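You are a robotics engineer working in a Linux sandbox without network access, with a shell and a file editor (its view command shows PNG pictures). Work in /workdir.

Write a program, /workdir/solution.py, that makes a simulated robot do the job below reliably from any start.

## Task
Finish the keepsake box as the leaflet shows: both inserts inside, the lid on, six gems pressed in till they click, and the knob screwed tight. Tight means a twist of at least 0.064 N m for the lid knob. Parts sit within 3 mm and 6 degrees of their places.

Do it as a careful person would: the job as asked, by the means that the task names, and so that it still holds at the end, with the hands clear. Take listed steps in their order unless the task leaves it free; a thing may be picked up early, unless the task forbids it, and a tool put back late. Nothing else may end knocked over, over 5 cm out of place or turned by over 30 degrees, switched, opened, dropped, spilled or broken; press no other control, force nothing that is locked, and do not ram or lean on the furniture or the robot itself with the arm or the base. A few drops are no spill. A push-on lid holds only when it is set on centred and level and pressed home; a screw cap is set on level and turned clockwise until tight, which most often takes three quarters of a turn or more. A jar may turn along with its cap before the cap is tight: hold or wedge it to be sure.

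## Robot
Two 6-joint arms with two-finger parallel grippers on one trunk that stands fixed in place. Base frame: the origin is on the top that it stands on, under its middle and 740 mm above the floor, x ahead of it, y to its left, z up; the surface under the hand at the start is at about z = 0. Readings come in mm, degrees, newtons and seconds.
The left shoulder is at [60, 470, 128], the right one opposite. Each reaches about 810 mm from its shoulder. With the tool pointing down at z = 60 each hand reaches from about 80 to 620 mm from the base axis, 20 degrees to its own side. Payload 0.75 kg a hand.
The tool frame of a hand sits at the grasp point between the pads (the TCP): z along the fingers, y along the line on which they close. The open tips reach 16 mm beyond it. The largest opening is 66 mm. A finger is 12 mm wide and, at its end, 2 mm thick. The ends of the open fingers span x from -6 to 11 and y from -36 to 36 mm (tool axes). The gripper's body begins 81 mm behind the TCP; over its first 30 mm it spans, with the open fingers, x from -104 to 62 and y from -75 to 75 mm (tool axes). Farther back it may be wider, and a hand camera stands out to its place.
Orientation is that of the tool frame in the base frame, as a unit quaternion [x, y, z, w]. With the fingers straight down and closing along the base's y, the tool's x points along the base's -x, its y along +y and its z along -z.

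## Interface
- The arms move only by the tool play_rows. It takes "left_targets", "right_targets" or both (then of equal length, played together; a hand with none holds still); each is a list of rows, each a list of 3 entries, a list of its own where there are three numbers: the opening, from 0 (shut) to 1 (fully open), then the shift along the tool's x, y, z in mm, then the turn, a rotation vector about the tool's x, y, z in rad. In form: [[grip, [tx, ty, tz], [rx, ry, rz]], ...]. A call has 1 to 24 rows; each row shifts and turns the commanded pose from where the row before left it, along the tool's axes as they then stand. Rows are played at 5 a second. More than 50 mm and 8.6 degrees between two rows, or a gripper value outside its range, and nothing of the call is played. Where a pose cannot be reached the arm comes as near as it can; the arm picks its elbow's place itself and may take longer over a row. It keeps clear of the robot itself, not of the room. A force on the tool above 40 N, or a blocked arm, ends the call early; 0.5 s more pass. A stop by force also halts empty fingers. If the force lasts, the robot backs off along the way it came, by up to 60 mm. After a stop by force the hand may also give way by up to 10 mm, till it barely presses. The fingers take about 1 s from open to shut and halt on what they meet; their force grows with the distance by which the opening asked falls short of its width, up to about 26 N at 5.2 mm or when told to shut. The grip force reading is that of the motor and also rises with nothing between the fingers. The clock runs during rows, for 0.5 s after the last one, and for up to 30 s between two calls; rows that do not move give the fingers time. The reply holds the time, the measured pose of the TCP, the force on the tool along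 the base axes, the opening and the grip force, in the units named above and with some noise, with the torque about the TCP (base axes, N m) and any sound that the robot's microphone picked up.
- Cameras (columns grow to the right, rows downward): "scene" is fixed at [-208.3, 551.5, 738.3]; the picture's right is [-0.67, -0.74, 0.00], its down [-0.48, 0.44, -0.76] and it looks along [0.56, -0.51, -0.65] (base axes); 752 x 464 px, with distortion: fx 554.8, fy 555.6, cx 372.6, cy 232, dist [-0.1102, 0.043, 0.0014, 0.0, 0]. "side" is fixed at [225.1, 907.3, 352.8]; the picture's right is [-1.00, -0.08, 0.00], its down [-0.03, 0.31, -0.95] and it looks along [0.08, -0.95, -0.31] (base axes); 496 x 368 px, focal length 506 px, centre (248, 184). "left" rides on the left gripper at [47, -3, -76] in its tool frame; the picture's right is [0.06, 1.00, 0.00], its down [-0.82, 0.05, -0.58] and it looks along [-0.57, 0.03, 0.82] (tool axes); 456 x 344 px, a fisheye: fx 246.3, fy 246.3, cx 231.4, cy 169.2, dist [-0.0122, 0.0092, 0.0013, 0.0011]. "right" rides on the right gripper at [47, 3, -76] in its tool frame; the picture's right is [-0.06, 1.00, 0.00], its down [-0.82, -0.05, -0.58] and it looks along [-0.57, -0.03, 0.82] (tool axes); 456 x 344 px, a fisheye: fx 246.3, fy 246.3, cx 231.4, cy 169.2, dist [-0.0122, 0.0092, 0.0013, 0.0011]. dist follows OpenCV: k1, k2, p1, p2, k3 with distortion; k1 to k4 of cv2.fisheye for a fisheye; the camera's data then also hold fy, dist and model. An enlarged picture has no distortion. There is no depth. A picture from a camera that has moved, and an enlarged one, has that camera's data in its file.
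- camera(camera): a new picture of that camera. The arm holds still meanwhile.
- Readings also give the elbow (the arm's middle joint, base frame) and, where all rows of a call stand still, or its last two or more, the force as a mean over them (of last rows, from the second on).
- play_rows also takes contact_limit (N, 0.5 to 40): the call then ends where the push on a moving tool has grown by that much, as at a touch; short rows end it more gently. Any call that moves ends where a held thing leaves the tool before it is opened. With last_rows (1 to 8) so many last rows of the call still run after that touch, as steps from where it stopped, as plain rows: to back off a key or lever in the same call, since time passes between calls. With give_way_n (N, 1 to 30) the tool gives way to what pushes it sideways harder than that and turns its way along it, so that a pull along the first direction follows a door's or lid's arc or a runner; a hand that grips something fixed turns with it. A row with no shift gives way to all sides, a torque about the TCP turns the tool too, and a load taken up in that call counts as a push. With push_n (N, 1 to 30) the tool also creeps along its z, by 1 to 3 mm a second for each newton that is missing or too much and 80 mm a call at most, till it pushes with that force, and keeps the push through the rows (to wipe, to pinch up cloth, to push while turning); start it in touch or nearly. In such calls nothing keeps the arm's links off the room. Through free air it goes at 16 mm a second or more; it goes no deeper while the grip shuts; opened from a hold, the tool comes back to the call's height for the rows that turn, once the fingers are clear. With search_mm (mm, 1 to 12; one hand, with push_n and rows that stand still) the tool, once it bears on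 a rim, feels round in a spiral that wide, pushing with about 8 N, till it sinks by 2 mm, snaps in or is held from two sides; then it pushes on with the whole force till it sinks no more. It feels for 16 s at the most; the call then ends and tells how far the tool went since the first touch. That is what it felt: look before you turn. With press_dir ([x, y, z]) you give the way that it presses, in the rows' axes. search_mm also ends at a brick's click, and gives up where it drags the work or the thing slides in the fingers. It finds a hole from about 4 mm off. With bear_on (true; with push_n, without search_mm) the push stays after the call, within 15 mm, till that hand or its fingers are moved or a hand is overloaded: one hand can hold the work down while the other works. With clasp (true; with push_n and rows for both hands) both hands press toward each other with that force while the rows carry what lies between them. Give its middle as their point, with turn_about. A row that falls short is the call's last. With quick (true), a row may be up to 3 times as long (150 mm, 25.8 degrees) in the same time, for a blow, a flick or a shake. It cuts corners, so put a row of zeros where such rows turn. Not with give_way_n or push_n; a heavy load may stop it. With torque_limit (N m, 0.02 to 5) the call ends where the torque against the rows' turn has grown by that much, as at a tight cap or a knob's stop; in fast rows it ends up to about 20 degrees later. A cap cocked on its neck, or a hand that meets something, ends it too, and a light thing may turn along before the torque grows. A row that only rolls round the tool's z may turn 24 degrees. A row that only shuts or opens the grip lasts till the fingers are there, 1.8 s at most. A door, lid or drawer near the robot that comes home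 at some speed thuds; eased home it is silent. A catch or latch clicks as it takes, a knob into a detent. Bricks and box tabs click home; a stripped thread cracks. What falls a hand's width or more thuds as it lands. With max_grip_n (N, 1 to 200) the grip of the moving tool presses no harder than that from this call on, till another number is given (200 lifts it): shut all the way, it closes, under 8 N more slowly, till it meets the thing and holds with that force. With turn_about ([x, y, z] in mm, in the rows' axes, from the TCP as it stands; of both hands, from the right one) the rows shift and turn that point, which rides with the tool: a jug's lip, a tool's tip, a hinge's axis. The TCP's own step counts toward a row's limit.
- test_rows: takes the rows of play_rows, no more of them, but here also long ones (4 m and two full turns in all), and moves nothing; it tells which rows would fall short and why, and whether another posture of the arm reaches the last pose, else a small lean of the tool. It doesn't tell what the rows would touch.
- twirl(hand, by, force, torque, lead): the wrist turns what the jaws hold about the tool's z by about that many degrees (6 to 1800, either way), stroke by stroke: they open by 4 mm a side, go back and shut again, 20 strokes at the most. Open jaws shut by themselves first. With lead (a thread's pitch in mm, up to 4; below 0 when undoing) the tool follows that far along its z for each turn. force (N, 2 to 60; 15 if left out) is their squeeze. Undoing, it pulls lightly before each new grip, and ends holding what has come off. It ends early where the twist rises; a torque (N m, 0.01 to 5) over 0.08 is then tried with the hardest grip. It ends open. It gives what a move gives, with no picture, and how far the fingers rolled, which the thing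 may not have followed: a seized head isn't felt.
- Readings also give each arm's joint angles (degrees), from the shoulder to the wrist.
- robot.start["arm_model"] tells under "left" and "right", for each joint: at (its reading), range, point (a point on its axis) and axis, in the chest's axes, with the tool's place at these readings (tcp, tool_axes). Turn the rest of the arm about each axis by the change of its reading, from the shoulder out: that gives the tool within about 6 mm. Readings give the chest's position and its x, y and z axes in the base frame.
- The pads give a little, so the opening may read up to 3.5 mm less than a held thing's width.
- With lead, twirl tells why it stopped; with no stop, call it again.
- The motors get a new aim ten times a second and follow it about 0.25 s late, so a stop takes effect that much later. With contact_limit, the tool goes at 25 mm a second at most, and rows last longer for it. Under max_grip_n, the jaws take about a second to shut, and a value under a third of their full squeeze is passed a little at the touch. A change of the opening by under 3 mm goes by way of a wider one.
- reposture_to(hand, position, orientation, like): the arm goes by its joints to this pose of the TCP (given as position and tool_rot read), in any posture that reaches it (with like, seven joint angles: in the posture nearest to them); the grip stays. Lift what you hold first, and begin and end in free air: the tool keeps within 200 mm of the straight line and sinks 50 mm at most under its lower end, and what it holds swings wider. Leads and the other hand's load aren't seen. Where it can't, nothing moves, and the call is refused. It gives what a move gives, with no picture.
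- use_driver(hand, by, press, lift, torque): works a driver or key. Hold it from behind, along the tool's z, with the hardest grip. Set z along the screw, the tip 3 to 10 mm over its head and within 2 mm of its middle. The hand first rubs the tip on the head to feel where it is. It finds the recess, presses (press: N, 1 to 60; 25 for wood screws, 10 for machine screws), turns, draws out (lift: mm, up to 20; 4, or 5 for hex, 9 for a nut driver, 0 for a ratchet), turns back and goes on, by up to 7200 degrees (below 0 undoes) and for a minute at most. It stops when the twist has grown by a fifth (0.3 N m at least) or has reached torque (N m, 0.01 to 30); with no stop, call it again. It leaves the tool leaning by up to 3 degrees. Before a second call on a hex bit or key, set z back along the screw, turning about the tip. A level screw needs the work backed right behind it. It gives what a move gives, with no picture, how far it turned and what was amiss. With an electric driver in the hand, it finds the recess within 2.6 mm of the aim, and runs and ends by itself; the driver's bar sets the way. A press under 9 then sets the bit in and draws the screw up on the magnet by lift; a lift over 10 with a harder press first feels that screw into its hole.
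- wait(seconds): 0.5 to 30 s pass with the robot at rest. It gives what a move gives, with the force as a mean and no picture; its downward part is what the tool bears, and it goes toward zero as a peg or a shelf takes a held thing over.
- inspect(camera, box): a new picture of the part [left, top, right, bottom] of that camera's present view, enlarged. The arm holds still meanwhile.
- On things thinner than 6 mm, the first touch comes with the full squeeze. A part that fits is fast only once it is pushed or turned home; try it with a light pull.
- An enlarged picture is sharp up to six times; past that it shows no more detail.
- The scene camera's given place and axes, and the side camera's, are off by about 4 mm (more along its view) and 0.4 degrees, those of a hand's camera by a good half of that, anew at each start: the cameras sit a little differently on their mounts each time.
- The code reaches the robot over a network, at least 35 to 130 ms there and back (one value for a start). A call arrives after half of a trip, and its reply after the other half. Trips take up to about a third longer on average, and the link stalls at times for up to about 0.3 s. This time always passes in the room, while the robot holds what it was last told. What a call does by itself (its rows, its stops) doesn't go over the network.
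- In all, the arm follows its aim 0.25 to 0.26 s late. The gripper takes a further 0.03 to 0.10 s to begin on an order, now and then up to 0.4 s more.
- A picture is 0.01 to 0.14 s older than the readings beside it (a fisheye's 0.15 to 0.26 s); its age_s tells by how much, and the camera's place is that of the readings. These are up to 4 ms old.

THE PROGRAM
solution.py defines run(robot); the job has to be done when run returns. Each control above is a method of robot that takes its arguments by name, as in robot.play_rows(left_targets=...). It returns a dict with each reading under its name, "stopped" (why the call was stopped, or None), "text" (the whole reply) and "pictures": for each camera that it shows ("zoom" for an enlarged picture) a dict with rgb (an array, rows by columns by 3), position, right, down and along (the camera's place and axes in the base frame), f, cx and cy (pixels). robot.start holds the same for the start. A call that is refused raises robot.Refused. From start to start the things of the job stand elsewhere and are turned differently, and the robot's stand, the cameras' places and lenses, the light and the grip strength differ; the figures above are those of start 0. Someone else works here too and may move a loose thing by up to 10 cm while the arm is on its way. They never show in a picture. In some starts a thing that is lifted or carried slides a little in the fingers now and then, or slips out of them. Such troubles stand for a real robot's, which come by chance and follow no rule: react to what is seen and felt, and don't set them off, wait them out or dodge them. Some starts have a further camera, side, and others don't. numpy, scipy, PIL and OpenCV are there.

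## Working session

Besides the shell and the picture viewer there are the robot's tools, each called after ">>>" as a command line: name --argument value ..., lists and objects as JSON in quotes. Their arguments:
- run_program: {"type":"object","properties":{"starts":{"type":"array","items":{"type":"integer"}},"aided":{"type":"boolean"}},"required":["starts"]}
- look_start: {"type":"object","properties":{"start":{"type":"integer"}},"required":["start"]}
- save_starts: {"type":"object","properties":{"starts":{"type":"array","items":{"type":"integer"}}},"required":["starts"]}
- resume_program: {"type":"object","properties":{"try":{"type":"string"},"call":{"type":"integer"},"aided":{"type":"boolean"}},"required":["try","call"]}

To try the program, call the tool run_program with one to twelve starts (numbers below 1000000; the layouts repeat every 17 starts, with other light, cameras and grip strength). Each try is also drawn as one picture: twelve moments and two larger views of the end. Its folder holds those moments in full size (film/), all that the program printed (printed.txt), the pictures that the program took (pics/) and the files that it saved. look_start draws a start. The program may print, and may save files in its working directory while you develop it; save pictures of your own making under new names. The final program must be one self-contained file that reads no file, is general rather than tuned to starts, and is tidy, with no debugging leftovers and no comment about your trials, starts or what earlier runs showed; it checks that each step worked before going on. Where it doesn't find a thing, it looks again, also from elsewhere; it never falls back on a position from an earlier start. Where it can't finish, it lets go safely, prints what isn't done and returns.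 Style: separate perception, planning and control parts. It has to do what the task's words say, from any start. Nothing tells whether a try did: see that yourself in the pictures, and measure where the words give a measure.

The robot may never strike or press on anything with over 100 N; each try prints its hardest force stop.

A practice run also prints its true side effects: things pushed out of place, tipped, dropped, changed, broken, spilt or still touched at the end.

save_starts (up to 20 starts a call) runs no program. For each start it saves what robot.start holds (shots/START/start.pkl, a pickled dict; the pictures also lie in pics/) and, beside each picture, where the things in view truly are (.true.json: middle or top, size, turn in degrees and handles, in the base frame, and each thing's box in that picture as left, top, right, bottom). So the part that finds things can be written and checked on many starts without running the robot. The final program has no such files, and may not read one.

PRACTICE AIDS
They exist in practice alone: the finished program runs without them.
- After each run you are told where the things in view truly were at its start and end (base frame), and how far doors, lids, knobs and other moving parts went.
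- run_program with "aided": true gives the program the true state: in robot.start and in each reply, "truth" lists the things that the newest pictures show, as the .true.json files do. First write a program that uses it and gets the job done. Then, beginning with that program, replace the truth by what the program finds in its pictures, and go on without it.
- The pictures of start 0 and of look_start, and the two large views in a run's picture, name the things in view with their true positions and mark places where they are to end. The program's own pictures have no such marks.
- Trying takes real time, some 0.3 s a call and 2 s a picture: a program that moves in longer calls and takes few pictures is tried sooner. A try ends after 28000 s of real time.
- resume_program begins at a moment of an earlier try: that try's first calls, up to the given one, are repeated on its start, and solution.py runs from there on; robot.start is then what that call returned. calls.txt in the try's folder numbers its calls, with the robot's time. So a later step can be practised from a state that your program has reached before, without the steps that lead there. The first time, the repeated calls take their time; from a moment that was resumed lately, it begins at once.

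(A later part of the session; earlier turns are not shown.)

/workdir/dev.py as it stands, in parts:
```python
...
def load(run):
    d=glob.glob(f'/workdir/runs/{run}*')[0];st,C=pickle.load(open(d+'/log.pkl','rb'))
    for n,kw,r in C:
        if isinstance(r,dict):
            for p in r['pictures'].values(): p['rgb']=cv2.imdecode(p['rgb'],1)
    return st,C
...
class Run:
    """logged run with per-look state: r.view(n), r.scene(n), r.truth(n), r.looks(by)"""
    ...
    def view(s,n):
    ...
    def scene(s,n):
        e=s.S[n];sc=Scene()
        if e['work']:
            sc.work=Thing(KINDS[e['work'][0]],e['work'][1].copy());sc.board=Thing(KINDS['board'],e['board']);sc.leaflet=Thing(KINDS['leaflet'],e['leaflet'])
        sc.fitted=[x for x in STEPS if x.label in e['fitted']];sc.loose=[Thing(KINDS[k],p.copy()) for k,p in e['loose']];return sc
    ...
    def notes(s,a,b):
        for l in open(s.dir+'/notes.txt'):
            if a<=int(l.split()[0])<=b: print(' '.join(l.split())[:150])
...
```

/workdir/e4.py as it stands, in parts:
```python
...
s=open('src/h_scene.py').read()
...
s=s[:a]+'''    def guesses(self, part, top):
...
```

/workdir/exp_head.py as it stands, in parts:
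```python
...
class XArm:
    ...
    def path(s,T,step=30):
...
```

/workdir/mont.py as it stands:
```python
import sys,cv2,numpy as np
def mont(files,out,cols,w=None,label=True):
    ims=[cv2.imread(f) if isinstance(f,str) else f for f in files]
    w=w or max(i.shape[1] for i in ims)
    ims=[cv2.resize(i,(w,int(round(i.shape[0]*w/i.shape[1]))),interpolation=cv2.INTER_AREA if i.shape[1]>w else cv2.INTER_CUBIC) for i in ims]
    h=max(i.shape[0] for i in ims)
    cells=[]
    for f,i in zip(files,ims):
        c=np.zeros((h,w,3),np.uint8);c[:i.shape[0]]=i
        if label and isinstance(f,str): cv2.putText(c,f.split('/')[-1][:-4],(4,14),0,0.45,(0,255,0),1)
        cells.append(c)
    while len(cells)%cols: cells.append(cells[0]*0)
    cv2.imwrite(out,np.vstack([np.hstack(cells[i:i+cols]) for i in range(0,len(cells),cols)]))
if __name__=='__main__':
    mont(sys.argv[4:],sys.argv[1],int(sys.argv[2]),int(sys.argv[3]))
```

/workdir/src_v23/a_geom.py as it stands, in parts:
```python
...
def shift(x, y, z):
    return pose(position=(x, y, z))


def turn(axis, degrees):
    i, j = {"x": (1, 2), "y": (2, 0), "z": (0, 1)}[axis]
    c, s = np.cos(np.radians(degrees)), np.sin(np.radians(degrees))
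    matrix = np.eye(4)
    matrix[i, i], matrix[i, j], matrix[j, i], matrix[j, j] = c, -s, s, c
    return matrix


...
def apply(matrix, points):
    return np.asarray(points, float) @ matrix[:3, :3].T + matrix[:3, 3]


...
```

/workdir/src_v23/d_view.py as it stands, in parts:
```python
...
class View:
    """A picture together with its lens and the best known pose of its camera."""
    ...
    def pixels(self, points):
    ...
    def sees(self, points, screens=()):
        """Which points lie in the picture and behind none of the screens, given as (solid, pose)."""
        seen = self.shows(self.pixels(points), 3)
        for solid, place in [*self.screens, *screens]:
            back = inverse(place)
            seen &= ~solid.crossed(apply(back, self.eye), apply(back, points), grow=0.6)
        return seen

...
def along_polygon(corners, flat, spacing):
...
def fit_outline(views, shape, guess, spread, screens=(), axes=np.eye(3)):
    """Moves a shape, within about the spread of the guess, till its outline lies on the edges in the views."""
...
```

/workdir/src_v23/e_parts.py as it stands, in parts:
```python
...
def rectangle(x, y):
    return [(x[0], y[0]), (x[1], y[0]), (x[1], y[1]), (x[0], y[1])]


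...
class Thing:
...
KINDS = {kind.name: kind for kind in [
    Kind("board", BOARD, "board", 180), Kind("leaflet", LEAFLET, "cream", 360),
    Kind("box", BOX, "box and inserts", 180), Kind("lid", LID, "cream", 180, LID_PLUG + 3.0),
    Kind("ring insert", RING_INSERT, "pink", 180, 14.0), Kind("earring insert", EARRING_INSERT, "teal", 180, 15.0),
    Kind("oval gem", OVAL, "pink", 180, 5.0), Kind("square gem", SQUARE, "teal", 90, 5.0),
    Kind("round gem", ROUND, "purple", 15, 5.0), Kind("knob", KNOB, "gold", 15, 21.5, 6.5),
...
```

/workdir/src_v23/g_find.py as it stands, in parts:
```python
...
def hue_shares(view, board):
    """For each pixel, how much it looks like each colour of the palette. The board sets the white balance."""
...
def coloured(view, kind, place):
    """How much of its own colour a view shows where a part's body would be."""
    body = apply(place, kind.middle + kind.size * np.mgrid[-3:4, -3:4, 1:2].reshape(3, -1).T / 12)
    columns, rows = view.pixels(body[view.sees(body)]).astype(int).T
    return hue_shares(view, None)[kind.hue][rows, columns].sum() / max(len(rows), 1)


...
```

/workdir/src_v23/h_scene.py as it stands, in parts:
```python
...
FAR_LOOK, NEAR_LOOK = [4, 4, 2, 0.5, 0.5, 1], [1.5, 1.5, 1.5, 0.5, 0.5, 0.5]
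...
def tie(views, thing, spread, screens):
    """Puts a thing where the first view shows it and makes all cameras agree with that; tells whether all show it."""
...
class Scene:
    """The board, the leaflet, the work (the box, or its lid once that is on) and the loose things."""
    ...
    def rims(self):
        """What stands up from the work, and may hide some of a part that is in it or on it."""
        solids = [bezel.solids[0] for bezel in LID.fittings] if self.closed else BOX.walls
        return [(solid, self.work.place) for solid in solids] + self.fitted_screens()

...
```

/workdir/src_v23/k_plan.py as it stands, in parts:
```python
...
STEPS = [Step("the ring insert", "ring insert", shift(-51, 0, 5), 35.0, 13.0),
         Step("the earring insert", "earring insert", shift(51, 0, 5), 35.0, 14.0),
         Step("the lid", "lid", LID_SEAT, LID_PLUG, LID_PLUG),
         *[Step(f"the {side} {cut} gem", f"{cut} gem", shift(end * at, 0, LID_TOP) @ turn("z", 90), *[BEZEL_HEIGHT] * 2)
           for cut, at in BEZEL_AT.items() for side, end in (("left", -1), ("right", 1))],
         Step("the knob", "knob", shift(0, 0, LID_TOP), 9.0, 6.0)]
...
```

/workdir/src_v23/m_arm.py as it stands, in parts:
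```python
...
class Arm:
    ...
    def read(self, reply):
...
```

View /workdir/v/a.png

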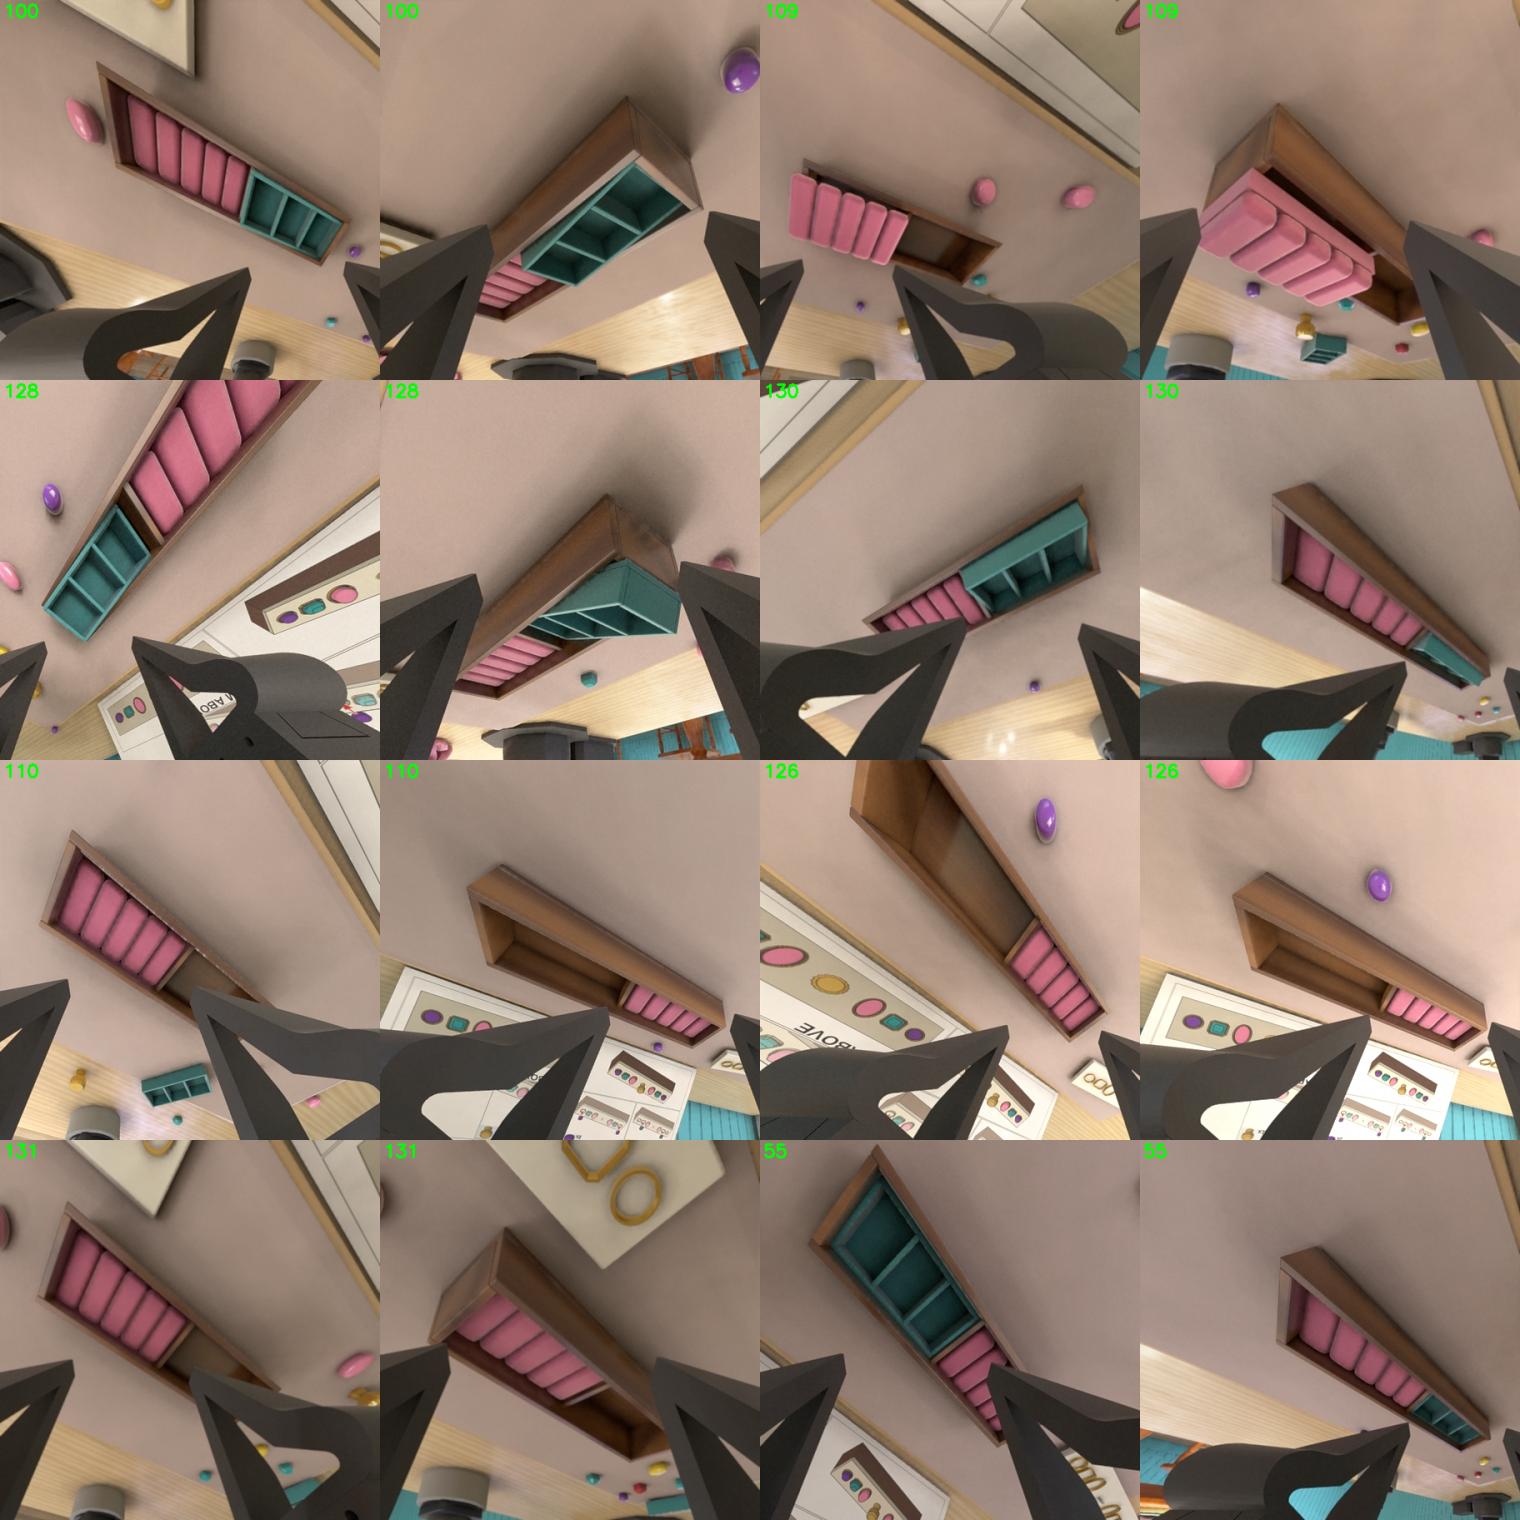

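```bash
cd /workdir && export OMP_NUM_THREADS=1 && sed -n 1,34p src/g_find.py; sed -n 1,60p src/k_plan.py | grep -n "class Step" -A32; cat > t82.py <<'E'
from dev import *
O=pickle.load(open('seats.pkl','rb'));R={};res=[]
for i,o in enumerate(O):
    if o['run'] not in R: R={o['run']:Run(o['run'])}
    r=R[o['run']];V=[r.view(m) for m in o['ms']];sc=r.scene(o['n']);step=[s for s in STEPS if s.label==o['label']][0]
    t=o['T'].get(o['label'][4:]);b=o['T'].get('box')
    good=bool(t and b and t['centre'][2]<27.5 and np.hypot(*(np.array(t['centre'])-b['centre'])[:2])<56 and t['tilt']<3)
    if not tie(V,sc.work,FAR_LOOK,[]): print(i,'notie');continue
    seat=sc.work.place@step.seat;row=[]
    present=max(coloured(v,step.kind,seat) for v in V)
    c=np.array(rectangle((-102.5,102.5),(-26.5,26.5)))
    for z in (33,36):
        P=along_polygon(np.c_[c,np.full(4,z)],c,3.)[0];P=P[P[:,0]*step.seat[0,3]>0];P=apply(sc.work.place,P)
        for v in V:
            col,rw=v.pixels(P[v.sees(P)]).astype(int).T
            row.append(hue_shares(v,None)[step.kind.hue][rw,col].sum()/max(len(rw),1))
    res.append((i,good,present,*row))
res=np.array(res);np.set_printoptions(precision=2,suppress=True,linewidth=150)
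G=res[res[:,1]==1];print('good',len(G),'present min',G[:,2].min());print(np.sort(G[:,3:],axis=0)[-6:])
print(res[(res[:,1]==0)&(res[:,2]>.3)])
E
python3 t82.py
```

```text
# ======================================================================================
# Perception: searching the table for things by their colour and footprint
# ======================================================================================

# Colours as log(red / green), log(blue / green) and log brightness, less those of the board
PALETTE = {"board": (0, 0, 0), "wood": (0.01, -0.22, -0.05), "cream": (-0.08, -0.04, 0.3), "brown": (0.16, -0.15, -1.0),
           "grey": (-0.14, 0.1, -1.1), "pink": (0.42, 0.26, 0), "purple": (0.3, 0.66, -0.3), "teal": (-0.75, 0.06, -0.6),
           "gold": (0.1, -0.62, -0.15), "yellow": (0.02, -1.0, 0), "red": (0.92, 0.13, -0.57)}
BOARD_COLOUR = np.array([0.14, -0.1, 4.96])
COLOUR_SPREAD = np.array([0.08, 0.08, 0.35])


def hue_shares(view, board):
    """For each pixel, how much it looks like each colour of the palette. The board sets the white balance."""
    level = np.log(view.rgb + 12.0)
    colours = np.dstack([level[..., 0] - level[..., 1], level[..., 2] - level[..., 1], level.mean(axis=2)])
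    reference = BOARD_COLOUR
    if board is not None:
        spots = apply(board.place, np.mgrid[-340:341:20, -130:131:20, 0:1].reshape(3, -1).T)
        columns, rows = view.pixels(spots[view.sees(spots)]).astype(int).T
        if len(rows) > 60:
            reference = np.clip(np.median(colours[rows, columns], axis=0), *(reference + [[-1.5], [1.5]] * COLOUR_SPREAD))
    colours = ((colours - reference) / COLOUR_SPREAD).astype(np.float32)
    centres = (np.array(list(PALETTE.values())) / COLOUR_SPREAD).astype(np.float32)
    fits = colours @ centres.T - (centres ** 2).sum(axis=1) / 2
    shares = np.exp(fits - fits.max(axis=2, keepdims=True))
    shares = dict(zip(PALETTE, np.moveaxis(shares / shares.sum(axis=2, keepdims=True), 2, 0).copy()))
    shares["clutter"] = 1 - shares["board"] - shares["wood"] - shares["cream"]
    shares["box and inserts"] = shares["brown"] + shares["pink"] + shares["teal"]
    return shares


13:class Step:
14-    """A part and its seat on the work. The two meet at the entry height above that; held, it goes in by depth."""
15-
16-    def __init__(self, label, name, seat, entry, depth):
17-        self.label, self.kind, self.seat, self.entry, self.depth = label, KINDS[name], seat, entry, depth
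18-        self.gem = name.endswith("gem")
19-
20-
21-STEPS = [Step("the ring insert", "ring insert", shift(-51, 0, 5), 35.0, 13.0),
22-         Step("the earring insert", "earring insert", shift(51, 0, 5), 35.0, 14.0),
23-         Step("the lid", "lid", LID_SEAT, LID_PLUG, LID_PLUG),
24-         *[Step(f"the {side} {cut} gem", f"{cut} gem", shift(end * at, 0, LID_TOP) @ turn("z", 90), *[BEZEL_HEIGHT] * 2)
25-           for cut, at in BEZEL_AT.items() for side, end in (("left", -1), ("right", 1))],
26-         Step("the knob", "knob", shift(0, 0, LID_TOP), 9.0, 6.0)]
27-
28-
29-def hand_points():
30-    """Points on one shut finger, and on the gripper's body with its cameras, in the tool frame."""
31-    back = np.r_[0:30:4, 30:73:7]
32-    half, inner, outer = (np.interp(back, (0, 30, 72), row) for row in ((5.2, 15.2, 29), (0, 1.5, 4), (1.6, 11.4, 27)))
33-    blade = np.vstack([np.c_[half * share, y, -back] for share in np.linspace(-1, 1, 5) for y in (inner, outer)])
34-    blocks = [((-30, 30), (-75, 75), (-111, -81)), ((30, 64), (-20, 20), (-111, -66)),
35-              ((-106, -30), (-30, 30), (-150, -92)), ((-50, 50), (-45, 45), (-230, -111))]
36-    grids = [np.meshgrid(*[np.linspace(a, b, 2 + (b - a) // 22) for a, b in ranges]) for ranges in blocks]
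37-    return apply(TIPS, blade), np.vstack([np.stack(grid, -1).reshape(-1, 3) for grid in grids])
38-
39-
40-BLADE, BODY = hand_points()
41-
42-
43-def blades(tool, openings):
44-    return apply(tool, np.vstack([(BLADE + [0, gap / 2, 0]) * [1, side, 1] for gap in openings for side in (-1, 1)]))
45-
good 73 present min 0.8558717966079712
[[0.05 0.05 0.01 0.06]
 [0.07 0.05 0.06 0.07]
 [0.08 0.06 0.09 0.07]
 [0.13 0.07 0.09 0.08]
 [0.14 0.07 0.11 0.09]
 [0.15 0.09 0.14 0.09]]
[[ 94.     0.     1.     0.     0.     0.     0.  ]
 [ 97.     0.     0.98   0.12   0.19   0.08   0.16]
 [ 98.     0.     0.91   0.13   0.24   0.09   0.22]
 [ 99.     0.     0.71   0.04   0.22   0.     0.17]
 [100.     0.     0.85   0.13   0.3    0.07   0.23]
 [108.     0.     1.     0.97   0.55   0.85   0.59]
 [109.     0.     1.     0.57   0.44   0.57   0.54]
 [111.     0.     0.92   0.45   0.31   0.44   0.32]
 [114.     0.     0.91   0.22   0.14   0.19   0.1 ]
 [115.     0.     0.96   0.39   0.13   0.34   0.12]
 [116.     0.     0.98   0.41   0.14   0.34   0.12]
 [117.     0.     1.     0.39   0.36   0.33   0.37]
 [118.     0.     0.94   0.4    0.14   0.36   0.11]
 [119.     0.     0.95   0.41   0.13   0.35   0.12]
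 [120.     0.     1.     0.5    0.36   0.46   0.37]
 [121.     0.     1.     0.48   0.37   0.44   0.37]
 [122.     0.     1.     0.5    0.16   0.44   0.13]
 [123.     0.     1.     0.51   0.37   0.46   0.37]
 [124.     0.     1.     0.49   0.14   0.45   0.14]
 [125.     0.     1.     0.49   0.15   0.43   0.1 ]
 [128.     0.     0.99   0.38   0.25   0.35   0.21]
 [130.     0.     0.86   0.07   0.08   0.03   0.07]]
```

```bash
cd /workdir && cat src/m_arm.py
```

```text
# ======================================================================================
# Control: one arm
# ======================================================================================

class Load:
    """A part in a hand. hold: the tool's pose in the part's frame; origin: where the tool picked it up."""

    def __init__(self, part, grasp, hold, origin, width):
        self.part, self.grasp, self.hold, self.origin, self.width = part, grasp, hold, origin, width


class Arm:
    """Moves one arm by joint angles. The motors' model makes the rows; the calibrated one places the tool."""

    SHAKE = np.array([0.4, 0.6, -0.6, 0.35, 0.35, 0.5])
    FRICTION = np.array([0.25, 0.6, 0.45, 0.2, 0.2, 0.2])
    SHOULDER, ROLL = np.eye(6)[1], np.eye(6)[5]
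    SHOULDER_LAG = 0.0016  # degrees for each mm of reach
    ROLL_FRICTION = 0.12  # N m
    YIELD = np.array([0, 0.216, 0.252, 0, 0, 0])  # degrees for each newton on a lever of 1 m

    def __init__(self, robot, side):
        self.robot, self.side = robot, side
        self.motors, self.model = Kinematics(robot.start, side), Kinematics(robot.start, side)
        self.lens = View(robot.start["pictures"][side])
        self.load, self.parked, self.settled, self.clicks = None, False, False, 0
        self.barred, self.twists = [], [self.ROLL_FRICTION] * 7
        self.read(robot.start)
        self.aim, self.opening = self.q.copy(), FULL_OPENING

    def read(self, reply):
        side = self.side
        angles = self.motors.from_readings(reply[side + "_joint angles"])
        tool = pose(Rotation.from_quat(reply[side + "_tool_rot"]).as_matrix(), reply[side + "_position"])
        solved = self.motors.solve(tool, near=angles)
        self.q = solved if solved is not None and np.abs(solved - angles).max() < 1 else angles
        self.width, self.push = reply[side + "_grip_width"], reply[side + "_wrist_force"][2]
        self.twist = -np.dot(reply[side + "_moment"], tool[:3, 2])

    def call(self, control, **arguments):
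        """Uses one of the robot's controls. Counts the gems that are heard to click home, less those that pop out."""
        try:
            reply = control(**arguments)
        except self.robot.Refused as refusal:
            raise Setback(f"a call was refused ({refusal})") from refusal
        heard = str(reply.get("heard"))
        self.clicks += heard.count("snap") + heard.count("click") - heard.count("pop")
        note("REPLY", self.side, reply.get("heard"), reply.get("stopped"), [l for l in reply["text"].split("\n") if "reach" in l or "leant" in l]) if reply.get("heard") or reply.get("stopped") or "out of reach" in reply["text"] or "leant" in reply["text"] else None
        return reply

    @property
    def tool(self):
        return self.model.tool(self.q)

    def play(self, path, **options):
        """Goes through a list of joint angles; tells whether it was stopped.

        A goal that proves out of reach, or blocked, is barred from later plans. A load that is lost is a setback.
        """
        poses = [self.motors.tool(q) for q in [self.aim, *path]]
        steps = [inverse(before) @ after for before, after in zip(poses, poses[1:])]
        rows = [[self.opening / FULL_OPENING, step[:3, 3].tolist(), difference(step, np.eye(4))[3:].tolist()]
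                for step in steps]
        self.settled = False
        for first in range(0, len(rows), 24):
            reply = self.call(self.robot.play_rows, **{self.side + "_targets": rows[first:first + 24]}, **options)
            self.read(reply)
            short = "out of reach" in reply["text"] or "leant on" in reply["text"]
            self.barred += [path[-1]] * short
            stopped = short or bool(reply["stopped"])
            self.aim = self.q.copy() if stopped else np.array(path[:first + 24][-1])
            self.check_load()
            if stopped:
                return True
        return False

    def check_load(self):
        if self.load:
            part = self.load.part
            part.place = self.tool @ inverse(self.load.hold)
            if self.width < self.load.width - 4:
                self.load = None
                raise Setback(f"the {part.kind.name} slipped out of the fingers")

    def joints(self, tool):
        q = self.model.solve(tool)
        if q is None or self.model.room(q) < 0:
            raise Setback("a pose is out of reach")
        return q

    def move(self, *tools, pace=30.0):
        """Goes straight through these poses and comes to rest."""
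        path = [self.aim]
        for tool in tools:
            path += self.model.line(path[-1], self.joints(tool), pace)
        if self.play(path[1:] + path[-1:] * 2):
            raise Setback("the hand was stopped on its way")

    def rise(self, height, pace=15.0):
        self.move(raised(self.model, self.model.tool(self.aim), self.tool[2, 3] + height), pace=pace)

    def settle(self, q):
        """Comes to these joint angles more closely than friction allows, by a shaking that dies away."""
        path = self.model.line(self.aim, q) if np.abs(q - self.aim).max() > 1.5 else []
        if self.play(path + [q + self.SHAKE * size * (-1) ** n for n, size in enumerate(np.linspace(3, 0, 11))] + [q, q]):
            raise Setback("the hand was stopped on its way")
        self.aim, self.settled = self.q.copy(), True

    def poise(self, tool, height, tolerance):
        """Settles so that turning the shoulder alone takes the tool down, by about this height, to the pose."""
        q = self.joints(tool)
        goal = q + self.SHOULDER * height / self.model.jacobian(q, tool[:3, 3])[2, 1]
        for attempt in range(7):
            if self.settled and self.miss(tool) < tolerance * (1 + attempt / 7):
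                break
            if attempt > 1:
                self.aim += (goal - self.q) * (attempt - 1) / attempt
            self.settle(goal)
        note("poised", attempt, self.miss(tool), d6(self.model.tool(self.landing(tool)), tool)[3:])

    def landing(self, tool):
        """The joint angles at which the shoulder alone brings the TCP to the height of the pose."""
        q = self.q.copy()
        for _ in range(3):
            here = self.model.tool(q)[:3, 3]
            q[1] += (tool[2, 3] - here[2]) / self.model.jacobian(q, here)[2, 1]
        return q

    def miss(self, tool):
        """By how much the hand would miss the pose if it were lowered from here; 3 degrees count as 1 mm."""
        error = difference(self.model.tool(self.landing(tool)), tool)
        return max(np.linalg.norm(error[:3]), np.degrees(np.linalg.norm(error[3:])) / 3)

    def lower(self, tool, free=False):
        """Turns the shoulder till the TCP is as low as the pose; returns the height left.

        Friction holds the other joints meanwhile. After a settling, the first part of the way takes up the lag.
        It ends early at a gem's click, or where the hand stays behind: on a free way, only if it is also pushed back.
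        """
        clicks = self.clicks
        for _ in range(6 if free else 4):
            height, change = (self.tool - tool)[2, 3], (self.landing(tool) - self.q)[1]
            if height < 0.7 or self.clicks != clicks:
                break
            lagging = self.settled
            if lagging:
                change = 0.55 * change + self.SHOULDER_LAG * np.linalg.norm(tool[:2, 3] - self.model.shoulder[:2])
            stopped = self.glide(self.SHOULDER * change, 3 + int(height / 8))
            behind = not lagging and (self.tool - tool)[2, 3] > 0.6 * height
            if stopped or behind and (self.push > 11 if free else height > 3):
                break
        return (self.tool - tool)[2, 3]

    def glide(self, change, rows, **options):
        """Changes the joints' aims evenly, and rests."""
        return self.play([self.aim + change * min(row / rows, 1) for row in range(1, rows + 3)], **options)

    def slide(self, tool):
        """Moves by a few mm to a pose, or against what is in the way; each joint is led by what its friction takes."""
        goal = self.joints(tool)
        self.glide(goal + self.FRICTION * np.tanh((goal - self.q) / 0.2) - self.aim, 5)
        note("slid", d6(self.tool, tool))
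        for _ in range(3):
            if np.linalg.norm((self.tool - tool)[:2, 3]) > 1.5:
                self.glide(0.8 * (goal - self.q), 3)
                note("slid", d6(self.tool, tool))

    def bearing(self, newtons):
        """By how much the joints' aims must lie beyond a thing to press straight down on it with this force."""
        return self.YIELD * newtons * -np.degrees(self.model.jacobian(self.q, self.tool[:3, 3])[2]) / 1000

    def press(self, forces, enough=lambda: False):
        """Presses straight down with each force in turn, till it is enough, and eases off again."""
        start, bearing = self.aim.copy(), self.bearing(1.0)
        for newtons in forces:
            if enough():
                break
            if self.glide(start + bearing * newtons - self.aim, 3):
                return
            note("pressed", newtons, self.tool[:3, 3])
        if not np.array_equal(start, self.aim):
            self.glide(start - self.aim, 3)

    def draw(self, way, newtons):
        """Bears down and moves sideways."""
        bearing, change = self.bearing(newtons), self.joints(shift(*way) @ self.tool) - self.q
        if not (self.glide(bearing, 3) or self.glide(change, 10)):
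            self.glide(-bearing, 3)

    def screw(self, end, newtons, twist):
        """Bears down and rolls the wrist clockwise to an angle, never back.

        It ends early, and says so, once the twist has three times running been about so much above its usual value.
        """
        bearing, tight = self.bearing(newtons), False
        self.glide(bearing, 3)
        while self.aim[5] < end - 1 and not tight:
            rising = self.twists[-1] - np.median(self.twists) > 0.6 * twist
            if self.glide(self.ROLL * min(8 if rising else 27, end - self.aim[5]), 3):
                raise Setback("the hand was stopped while turning")
            note("roll", self.q[5], self.twist, self.width, False)
            self.twists.append(self.twist)
            excess = self.twists[-3:] - np.median(self.twists)
            tight = excess.min() > 0.6 * twist and excess.mean() > twist
        self.glide(-bearing, 3)
        return tight

    def feel_in(self, newtons):
        """Presses down and feels round in a spiral till the load sinks into place."""
        self.play([self.aim] * 10, push_n=newtons, search_mm=5, press_dir=(-self.tool[2, :3]).tolist())
        self.aim = self.q.copy()

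    def grip(self, opening, **options):
        self.load, self.opening = None, float(np.clip(opening, 0, FULL_OPENING))
        self.play([self.aim] * 3, **options)

    def look(self, points=None):
        """A picture from the hand: all of it, or enlarged to these points and 20 mm round them."""
        if points is None:
            reply = self.call(self.robot.camera, camera=self.side)
        else:
            self.lens.camera = self.tool @ self.model.mount
            pixels, pad = self.lens.pixels(points), 20 * self.lens.scale(np.mean(points, axis=0))
            low = np.clip(pixels.min(axis=0) - pad, 0, self.lens.size - 40)
            box = np.r_[low, np.clip(pixels.max(axis=0) + pad, low + 40, self.lens.size)]
            reply = self.call(self.robot.inspect, camera=self.side, box=box.astype(int).tolist())
        return HandView(reply["pictures"][self.side if points is None else "zoom"], self.model, self.q, self.width)
```

```bash
cd /workdir && sed -n 45,276p src/k_plan.py; sed -n 299,360p src/k_plan.py
```

```text
def clearance(points, screens):
    """How far the points stay from the nearest of these solids, roughly, up to 50 mm."""
    least = 50.0
    for solid, place in screens:
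        local = apply(inverse(place), points)
        near = (local > solid.vertices.min(axis=0) - abs(least)) & (local < solid.vertices.max(axis=0) + abs(least))
        if near.all(axis=1).any():
            least = min(least, (local[near.all(axis=1)] @ solid.planes[:, :3].T + solid.planes[:, 3]).max(axis=1).min())
    return least


def hand_room(tool, openings, screens):
    """Clearance of the hand, at each of these openings, from the solids, and of its body from the board."""
    body = apply(tool, BODY)
    return min(clearance(blades(tool, openings), screens), clearance(body, screens) - 5, body[:, 2].min() - BOARD_TOP - 3)


def strain(arm, tool):
    """How awkward a pose is for an arm, or None if it can't work there."""
    model = arm.model
    q, span = model.solve(tool), np.linalg.norm(model.wrist(tool))
    if q is None or span > LONGEST_SPAN or model.room(q) < 8 or abs(q[3]) > 100 or q[4] < 20:
        return None
    if span < 300 and np.linalg.norm(apply(tool, BODY) - model.shoulder, axis=1).min() < SHOULDER_ROOM:
        return None
    if any(np.abs(q - barred).max() < 8 for barred in arm.barred):
        return None
    elbow = max(60 - q[2], 3 * (48 - q[2]), 2 * (q[2] - 140), 0)
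    return elbow / 10 + max(25 - model.room(q), 0) / 10 + max(30 - q[4], 0) / 5 + abs(q[5]) / 400


def fitters(arms, seat):
    """The arms that reach a seat with ease, or else the nearer one."""
    reaches = [np.linalg.norm((seat[:3, 3] - arm.model.shoulder)[:2]) for arm in arms]
    return [arm for arm, reach in zip(arms, reaches) if reach <= max(EASY_REACH, min(reaches))]


class Grasp:
    """A pose of the tool in a part's frame: turned about the part's axis, then leaning about the closing line."""

    def __init__(self, kind, yaw, lean, gap=7.0, higher=0.0, along=0.0):
        self.yaw, self.lean = yaw, lean
        self.width = np.ptp(kind.shape.vertices @ turn("z", yaw)[:3, 1])
        self.opening = min(self.width + 2 * gap, FULL_OPENING)
        deeper = kind.beyond or np.interp(abs(lean), (0, 24, 40, 50), (0, -0.5, -0.5, 2))
        tips = shift(0, 0, TIPS[2, 3]) if kind.name == "knob" else TIPS
        self.hold = (shift(along, 0, kind.pinch + higher) @ turn("z", yaw) @ turn("y", 180 + lean)
                     @ shift(0, 0, deeper) @ inverse(tips))

    def room(self, tool, screens):
        """Clearance of the hand at the pose, and on its way down to it."""
        return min(hand_room(shift(0, 0, rise) @ tool, (self.width, self.opening), screens) for rise in (0, 20))


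class Transfer:
    """One carry: an arm takes a part with a grasp and sets it at a place, which may be its seat."""

    def __init__(self, cost, arm, grasp, place, final):
        self.cost, self.arm, self.grasp, self.place, self.final = cost, arm, grasp, place, final


def takes(arms, part, ways, scene, screens):
    """The grasps, given as (yaw, lean), with which a part can be picked up, as (cost, arm, grasp), cheapest first."""
    found, manners = [], [(7.0, 0.0, 0.0), (4.0, 0.0, 0.0), (4.0, 2.5, 0.0)]
    if not part.kind.small and scene.over_work(part.place):
        manners += [(4.0, 2.5, -34.0), (4.0, 2.5, 34.0)]
    for yaw, lean in ways:
        for gap, higher, along in manners:
            grasp = Grasp(part.kind, yaw, lean, gap, higher, along)
            tool = part.place @ grasp.hold
            slant = np.degrees(np.arccos(np.clip(-tool[2, 2], -1, 1)))
            efforts = [(strain(arm, tool), arm) for arm in arms if slant < 50]
            efforts = [(effort, arm) for effort, arm in efforts if effort is not None]
            if efforts and clearance(blades(tool, (grasp.opening,)), scene.ground()) > 0:
                room = grasp.room(tool, screens)
                cost = slant / 8 + max(10 - room, 0) / 2 + (7 - gap + higher) * 0.6 + abs(along) / 10
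                found += [(cost + effort, arm, grasp) for effort, arm in efforts if room > 1]
                if room > 6:
                    break
    return sorted(found, key=lambda take: take[0])


def plan_fitting(arms, part, step, scene, screens):
    """The best carry straight to the part's seat, or None."""
    kind, plans = part.kind, []
    if tilt_of(part.place) > (8 if kind.small else 25) or not kind.small and scene.over_work(part.place):
        return None
    ways = [(yaw, lean) for yaw in range(0, 360, kind.period) for lean in ((0,) if kind.small else LEANS)]
    if kind.small:
        arms = fitters(arms, scene.work.place @ step.seat)
    for cost, arm, grasp in takes(arms, part, ways, scene, screens)[:8]:
        for spin in kind.turns():
            place = scene.work.place @ step.seat @ spin
            tool = place @ grasp.hold
            effort = strain(arm, tool)
            if effort is not None:
                room = hand_room(tool, (grasp.width, grasp.width + 5), [scene.leaflet.screen] + scene.fitted_screens())
                blind = 0 if kind.small else -(inverse(scene.work.place) @ tool)[0, 0] * step.seat[0, 3] / 40
                if room > 1:
                    plans.append(Transfer(cost + effort + blind + max(8 - room, 0) / 2, arm, grasp, place, True))
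    return min(plans, key=lambda plan: plan.cost, default=None)


def plan_touch(arms, place, hold, screens, roll=None):
    """The handiest arm and tool pose for a hold that is free to turn about a place's z; roll: the wrist's angle."""
    found = []
    for arm in arms:
        for heading in range(0, 360, 10):
            tool = place @ turn("z", heading) @ hold
            effort = strain(arm, tool)
            if effort is not None and hand_room(tool, (0,), screens) > 1:
                q = arm.model.solve(tool)
                off = np.abs(q - arm.q).sum() / 300 if roll is None else abs(q[5] - roll) / 10
                found.append((effort + off + 2 * arm.parked, arm, tool))
    if not found:
        raise Setback("no hand gets at the part")
    return min(found, key=lambda way: way[0])[1:]


def stance(kind, yaw, lean):
    """How a part so grasped can be set down, as (roll about the closing line, degrees left to its weight), or None."""
    for roll in (0, 90, -90, 180, -180):
        short = min(max(lean + roll, -42), 36) - (lean + roll)
        if abs(short) <= 15 and (roll % 180 == 0 or kind.period != 180 or yaw % 180):
            return roll, short
    return None


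def free_spots(arms, part, seat, scene, screens):
    """Spots on the board with room round them, the handiest for going on to the seat first."""
    kind, spots = part.kind, []
    reach = BOARD_HALF - kind.size[1] / 2 - 18
    for x, y in np.mgrid[-reach[0]:reach[0]:20, -reach[1]:reach[1]:20].reshape(2, -1).T:
        spot = apply(scene.board.place, (x, y, 0))
        room = clearance(spot[None] + 6 * UP, screens) - kind.size[1] / 2
        efforts = [strain(arm, shift(*spot) @ turn("y", 180)) for arm in fitters(arms, seat) if room > 12]
        efforts = [effort for effort in efforts if effort is not None]
        if efforts:
            detour = sum(np.linalg.norm(spot[:2] - end[:2, 3]) for end in (part.place, seat))
            spots.append((min(efforts) + (50 - room) / 8 + detour / 150, spot))
    return sorted(spots, key=lambda spot: spot[0])


def stands(arm, kind, grasp, attitude, spot, screens):
    """The ways to set a held part down on a spot, as (cost, heading, place), the cheapest first."""
    found = []
    for heading in range(0, 360, 30):
        place = kind.laid(turn("z", heading) @ attitude, spot)
        effort = strain(arm, place @ grasp.hold)
        if effort is not None:
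            room = min(grasp.room(place @ grasp.hold, screens), clearance(kind.rim(place), screens))
            if room > 6:
                found.append((effort + (30 - min(room, 30)) / 10, heading, place))
    return sorted(found, key=lambda stand: stand[0])


def plan_stopover(arms, arm, kind, grasp, spots, step, scene, screens):
    """The best carry of a grasped part to one of the spots, from which it can be taken on, or None."""
    roll, short = stance(kind, grasp.yaw, grasp.lean)
    released, rested = (turn("y", angle) @ turn("z", -grasp.yaw) for angle in (roll + short, roll))
    tries = ((spot_cost + effort, spot, heading, place) for spot_cost, spot in spots
             for effort, heading, place in stands(arm, kind, grasp, released, spot, screens)[:4])
    for cost, spot, heading, place in islice(tries, 60):
        left = Thing(kind, kind.laid(turn("z", heading) @ rested, spot))
        ways = [(grasp.yaw + half, side * (abs(roll) - 39)) for half in (0, 180) for side in (-1, 1)]
        if takes(arms, left, ways, scene, screens) if roll else plan_fitting(arms, left, step, scene, screens):
            return Transfer(cost + abs(short) / 5, arm, grasp, place, False)
    return None


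def plan_shifting(arms, part, step, scene, screens):
    """The best carry to a spot from which the part can be fitted; a gem is turned toward upright on the way."""
    kind, plans = part.kind, []
    yaws = range(0, 360, min(kind.period, 90) if kind.small else 180)
    ways = [(yaw, lean) for yaw in yaws for lean in (range(-177, 180, 6) if kind.small else LEANS)]
    found = takes(arms, part, [way for way in ways if stance(kind, *way)], scene, screens)
    found = [(cost + abs(stance(kind, grasp.yaw, grasp.lean)[0]) / 6, arm, grasp) for cost, arm, grasp in found]
    spots = free_spots(arms, part, scene.work.place @ step.seat, scene, screens)
    for cost, arm, grasp in sorted(found, key=lambda take: take[0])[:30]:
        plan = plan_stopover(arms, arm, kind, grasp, spots, step, scene, screens) if len(plans) < 6 else None
        if plan:
            plan.cost += cost
            plans.append(plan)
    return min(plans, key=lambda plan: plan.cost, default=None)


def plan_drag(arms, part, scene, screens):
    """An arm, the pose of its shut fingertips on top of a part, and the shift that draws the part into the open.

    A large part that stands on its side is drawn toward its foot, so that it falls on that.
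    """
    kind, place = part.kind, part.place
    if scene.over_work(place):
        raise Setback(f"no hand can take the {kind.name} where it lies")
    ways = np.c_[ellipse(35, 35, 12), np.zeros(12)]
    if not kind.small and tilt_of(place) > 60:
        ways = [-35 * unit(place[:3, 2] * (1, 1, 0))]
    way = max(ways, key=lambda way: sum(clearance(kind.rim(place) + share * way, screens) for share in (0.4, 1)))
    top = part.middle + kind.radii(place[2:3, :3]) * UP + (kind.name == "lid") * BEZEL_AT["oval"] * place[:3, 0]
    return (*plan_touch(arms, shift(*top), FINGERTIPS_DOWN, screens), way)


def vantages(arms, thing, screens, lean, away, height, headings=range(0, 360, 15)):
    """Poses of an open hand that look at a thing from so far away and so high, as (cost, arm, tool), best first."""
    found = []
    for arm in arms:
        for heading in headings:
            attitude = turn("z", heading) @ turn("y", 180 + lean)
            eye = thing.middle + apply(turn("z", heading), (-away, 0, height))
            tool = shift(*(eye - apply(attitude, arm.model.mount[:3, 3]))) @ attitude
            cost = strain(arm, tool)
            room = hand_room(tool, (FULL_OPENING,), screens) if cost is not None else 0
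            if room > 8:
                for solid, place in screens:
                    sight = apply(inverse(place), eye), apply(inverse(place), thing.points + 2 * UP)
                    cost += 10 * solid.crossed(*sight).mean() + 2 * solid.crossed(*sight, 3, beyond=True).mean()
                cost += max(25 - room, 0) / 8 + np.abs(arm.model.solve(tool) - arm.q).sum() / 300 + 3 * arm.parked
                found.append((cost, arm, tool))
    return sorted(found, key=lambda vantage: vantage[0])


def top_vantage(arms, thing, screens):
    """The best pose for a look from above; far things are seen at more of a slant."""
    height = 125 + thing.kind.size[0] / 2
    for lean, away in ((0, 0.3), (-15, 0.6), (-30, 1.0)):
        for _, arm, tool in vantages(arms, thing, screens, lean, away * height, height)[:1]:
            return arm, tool
    raise Setback(f"no hand gets a look at the {thing.kind.name}")


def raised(model, tool, height):
    """The pose raised to a height, drawn in toward the shoulder as far as the reach calls for."""
    tool = shift(0, 0, max(height - tool[2, 3], 0)) @ tool
    wrist = model.wrist(tool)
    excess = np.hypot(*wrist[:2]) - np.sqrt(max((LONGEST_SPAN + 1) ** 2 - wrist[2] ** 2, 1))
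    return shift(*(-max(excess, 0) * unit(wrist[:2])), 0) @ tool


def above(arm, tool, rise):
    return raised(arm.model, tool, tool[2, 3] + rise)


def route(arm, goal, screens):
    """The poses on the way to the goal: up, across as low as is safe, and down."""
    model, here = arm.model, arm.model.tool(arm.aim)
    if np.linalg.norm((goal - here)[:2, 3]) < 20 and np.abs(arm.joints(goal) - arm.aim)[3:].max() < 15:
        return [goal]
    carried = apply(inverse(arm.load.hold), arm.load.part.kind.hull.vertices) if arm.load else np.zeros((1, 3))
    routes = [(-np.inf, [goal])]
    for height, ahead in [(88, 0)] * bool(arm.load) + [(115, 0), (145, 0), (180, 0), (220, 0), (160, 70)]:
        ends = [raised(model, shift(ahead * (end[0, 3] < 250), 0, 0) @ end, height) for end in (here, goal)]
        angles = [model.solve(end) for end in ends]
        if all(q is not None and model.room(q) > 2 for q in angles):
            tools = [model.tool(q) for q in model.line(*angles)]
            room = min(min(hand_room(tool, (FULL_OPENING,), screens), clearance(apply(tool, carried), screens)) for tool in tools)
            vias = [via for via, end in zip(ends, (here, goal)) if np.linalg.norm((via - end)[:3, 3]) > 5]
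            routes.append((room - height / 50 - ahead / 10, vias + [goal]))
            if room > 15:
                break
    note("route", height, max(r[0] for r in routes)) if height > 115 else None
    return max(routes, key=lambda route: route[0])[1]


def survey_poses(side, round_):
    """Poses from which one hand sees its half of the table; each round looks from somewhere else."""
    mirror = 1 if side == "left" else -1
    back, out, twist = ((0, 0, 0), (25, 50, 30), (40, -30, -30))[round_ % 3]
    return [shift(x - back, mirror * (y + out), z) @ turn("z", mirror * (yaw + twist)) @ turn("y", 180 + lean)
            for x, y, z, yaw, lean in ((340, 130, 220, -90, 0), (450, 250, 250, 0, 0), (320, 240, 290, 0, 0),
                                       (190 + back, 240, 290, 0, 8), (300, 260, 240, 90, 0))]


def park_pose(side):
    return shift(230, 400 if side == "left" else -400, 220) @ turn("y", 180)


def box_vantage(arm, goal, work):
    """A pose over the goal, and turned like it, from which an open hand best sees both ends of the box."""
    lens = arm.lens
    ends = [apply(work.place, [(side * x, y, BOX.height) for x in (97, 105, 113) for y in range(-28, 29, 4)])
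            for side in (-1, 1)]

    def worth(tool):
        lens.camera = tool @ arm.model.mount
        seen = [sum(map(lens.scale, end[lens.sees(end, fingers(tool, FULL_OPENING))])) for end in ends]
        detour = np.linalg.norm((tool - goal)[:3, 3])
        return np.sqrt(seen).sum() ** 2 / (detour + 300) * (strain(arm, tool) is not None)

    offsets = np.outer(sorted(range(-135, 136, 15), key=abs), work.place[:3, 0])
    return max((above(arm, shift(*offset) @ goal, 70) for offset in offsets), key=worth)
```

```bash
cd /workdir && export OMP_NUM_THREADS=1 && cat > t83.py <<'E'
from dev import *
for pre in ('017','018','019','020','021','022','023'):
  for d in sorted(glob.glob(f'runs/{pre}*')):
    if not os.path.exists(d+'/notes.txt'): continue
    L=open(d+'/notes.txt').read().split('\n')
    hits=[i for i,l in enumerate(L) if 'slipped' in l and 'SETBACK' in l]
    if not hits: continue
    st,C=pickle.load(open(d+'/log.pkl','rb'))
    for i in hits:
        n=int(L[i].split()[0]);g=[l for l in L[:i] if ' gripped ' in l][-1];m=int(g.split()[0])
        a,b=C[m-1][2],C[n-1][2];side=[k for k in C[n-1][1] if k.endswith('targets')][0][:-8]
        print(d[5:],L[i].split('SETBACK')[1][:28],'dt %.1f'%(b['time']-a['time']),n-m,np.round(a[side+'_position']),np.round(b[side+'_position']),b.get('heard'),str(b['stopped'])[:30])
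E
python3 t83.py
```

```text
019_start74  the left oval gem the oval  dt 4.4 3 [138.  83.  23.] [144.  83. 107.] None stopped in row 9 (left hand): 
019_start77  the knob the knob slipped o dt 2.7 1 [ 314. -102.   37.] [ 311. -105.   71.] None stopped in row 9 (right hand):
020_start101  the right oval gem the oval dt 11.2 4 [ 464. -205.   19.] [229. -32.  98.] None stopped in row 14 (right hand)
020_start99  the right square gem the sq dt 9.6 5 [ 193. -337.   21.] [374. -19.  90.] None stopped in row 5 (right hand):
021_start117  the knob the knob slipped o dt 2.6 1 [421.  22.  44.] [420.  24.  90.] None stopped in row 9 (left hand): 
021_start118  the right oval gem the oval dt 7.2 3 [ 467. -207.   16.] [ 368. -135.  111.] None stopped in row 20 (right hand)
021_start118  the right oval gem the oval dt 15.3 5 [ 365. -112.   25.] [220.  -7. 122.] None stopped in row 6 (right hand):
023_start121  the earring insert the earr dt 7.9 3 [224.  22.  40.] [277.  35. 121.] None stopped in row 24 (left hand):
```

```bash
cd /workdir && export OMP_NUM_THREADS=1 && cat > t82.py <<'E'
from dev import *
O=pickle.load(open('seats.pkl','rb'));R={};res=[]
for i,o in enumerate(O):
    t=o['T'].get(o['label'][4:]);b=o['T'].get('box')
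    if not t or not b or np.hypot(*(np.array(t['centre'])-b['centre'])[:2])>62: continue
    if o['run'] not in R: R={o['run']:Run(o['run'])}
    r=R[o['run']];V=[r.view(m) for m in o['ms']];sc=r.scene(o['n']);step=[s for s in STEPS if s.label==o['label']][0]
    good=bool(t and b and t['centre'][2]<27.5 and np.hypot(*(np.array(t['centre'])-b['centre'])[:2])<56 and t['tilt']<3)
    if not tie(V,sc.work,FAR_LOOK,[]): print(i,'notie');continue
    res.append((i,good,V,sc,step.label))
pickle.dump([(i,g,[(v.rgb.astype(np.uint8),v.camera,v.focal,v.centre,v.screens) for v in V],sc.work.place,sc.board.place,l) for i,g,V,sc,l in res],open('seats2.pkl','wb'))
E
python3 t82.py; cat > t84.py <<'E'
from dev import *
def mkview(rgb,cam,f,c,scr):
    v=View(dict(rgb=rgb,f=f[0],fy=f[1],cx=c[0]+.5,cy=c[1]+.5),cam);v.screens=scr;return v
D=[(i,g,[mkview(*x) for x in V],w,b,l) for i,g,V,w,b,l in pickle.load(open('seats2.pkl','rb'))]
np.set_printoptions(precision=2,suppress=True,linewidth=150)
if __name__=='__main__':
  res=[]
  for i,good,V,w,b,l in D:
    step=[s for s in STEPS if s.label==l][0];row=[]
    c=np.array(rectangle((-102.5,102.5),(-26.5,26.5)))
    P=along_polygon(np.c_[c,np.full(4,35)],c,3.)[0];P=P[P[:,0]*step.seat[0,3]>0];P=apply(w,P)
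    for board in (None,Thing(KINDS['board'],b)):
      for v in V:
        col,rw=v.pixels(P[v.sees(P)]).astype(int).T
        row.append((hue_shares(v,board)[step.kind.hue][rw,col]>.9).sum()/max(len(rw),1))
    sc=Scene();sc.work=Thing(KINDS['box'],w);seat=w@step.seat
    f=[fit_outline(V,step.kind.shape,p,[2,2,2,2,2,1.5],sc.rims()).support for p in [seat]]
    f+=[max(fit_outline(V,step.kind.shape,seat@shift(0,0,z)@turn('x',a)@shift(*-step.kind.middle),[2,2,3,6,2,1.5],sc.rims()).support for a in(-45,45) for z in (24,36))]
    res.append((i,good,l=='the ring insert',*row,*f))
  res=np.array(res)
  for k in (0,1):
    G=res[(res[:,1]==1)&(res[:,2]==k)];print('good',k,len(G));print(np.sort(G[:,3:7],axis=0)[-3:],np.sort(G[:,7])[:5],np.sort(G[:,8]-G[:,7])[-5:])
    print(res[(res[:,1]==0)&(res[:,2]==k)])
E
python3 t84.py
```

```text
good 0 32
[[0. 0. 0. 0.]
 [0. 0. 0. 0.]
 [0. 0. 0. 0.]] [0.49 0.49 0.5  0.52 0.54] [-0.05 -0.04 -0.04 -0.02 -0.02]
[[ 94.     0.     0.     0.     0.     0.     0.     0.34   0.56]
 [ 97.     0.     0.     0.09   0.11   0.09   0.18   0.4    0.35]
 [ 98.     0.     0.     0.09   0.23   0.09   0.24   0.36   0.41]
 [ 99.     0.     0.     0.     0.18   0.     0.22   0.48   0.46]
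 [100.     0.     0.     0.09   0.24   0.1    0.26   0.42   0.41]
 [111.     0.     0.     0.44   0.29   0.44   0.31   0.24   0.23]
 [128.     0.     0.     0.36   0.22   0.37   0.22   0.51   0.34]
 [130.     0.     0.     0.05   0.07   0.05   0.07   0.27   0.58]]
good 1 41
[[0.05 0.03 0.08 0.04]
 [0.08 0.04 0.1  0.04]
 [0.12 0.06 0.1  0.06]] [0.27 0.37 0.39 0.39 0.4 ] [0.16 0.18 0.2  0.23 0.25]
[[108.     0.     1.     0.86   0.59   0.77   0.59   0.01   0.35]
 [109.     0.     1.     0.56   0.49   0.57   0.41   0.29   0.28]
 [114.     0.     1.     0.17   0.1    0.2    0.11   0.19   0.76]
 [115.     0.     1.     0.36   0.12   0.36   0.12   0.26   0.75]
 [116.     0.     1.     0.36   0.12   0.38   0.12   0.26   0.75]
 [117.     0.     1.     0.33   0.35   0.34   0.36   0.25   0.65]
 [118.     0.     1.     0.36   0.1    0.37   0.1    0.25   0.75]
 [119.     0.     1.     0.36   0.11   0.36   0.14   0.25   0.75]
 [120.     0.     1.     0.49   0.36   0.48   0.37   0.18   0.68]
 [121.     0.     1.     0.44   0.36   0.44   0.37   0.19   0.68]
 [122.     0.     1.     0.45   0.12   0.45   0.12   0.25   0.76]
 [123.     0.     1.     0.48   0.36   0.47   0.37   0.16   0.7 ]
 [124.     0.     1.     0.47   0.12   0.45   0.13   0.26   0.71]
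 [125.     0.     1.     0.47   0.11   0.43   0.09   0.17   0.71]]
```

```bash
cd /workdir && export OMP_NUM_THREADS=1 && cat > t85.py <<'E'
from t84 import *
res=[]
for i,good,V,w,b,l in D:
    if not good or 'ring insert'!=l[4:]: continue
    step=[s for s in STEPS if s.label==l][0]
    c=np.array(rectangle((-102.5,102.5),(-26.5,26.5)))
    P=along_polygon(np.c_[c,np.full(4,35)],c,3.)[0];P=P[P[:,0]*step.seat[0,3]>0];P=apply(w,P)
    for v in V:
        col,rw=v.pixels(P[v.sees(P)]).astype(int).T;h=hue_shares(v,None)['pink'];im=bgr(v)
        for x,y in zip(col,rw): cv2.circle(im,(int(x),int(y)),1,(0,255,0) if h[y,x]<.9 else (255,0,0),-1)
        res.append(((h[rw,col]>.9).mean(),i,im,h))
res.sort(key=lambda x:-x[0]);print([(round(a,2),i) for a,i,_,_ in res[:6]])
mont([x[2] for x in res[:3]]+[np.dstack([(255*x[3]).astype(np.uint8)]*3) for x in res[:3]],'v/a.png',3,400)
E
rm -f v/a.png; python3 t85.py
```

```text
[(np.float64(0.12), 129), (np.float64(0.08), 76), (np.float64(0.06), 56), (np.float64(0.05), 90), (np.float64(0.05), 131), (np.float64(0.04), 32)]
```

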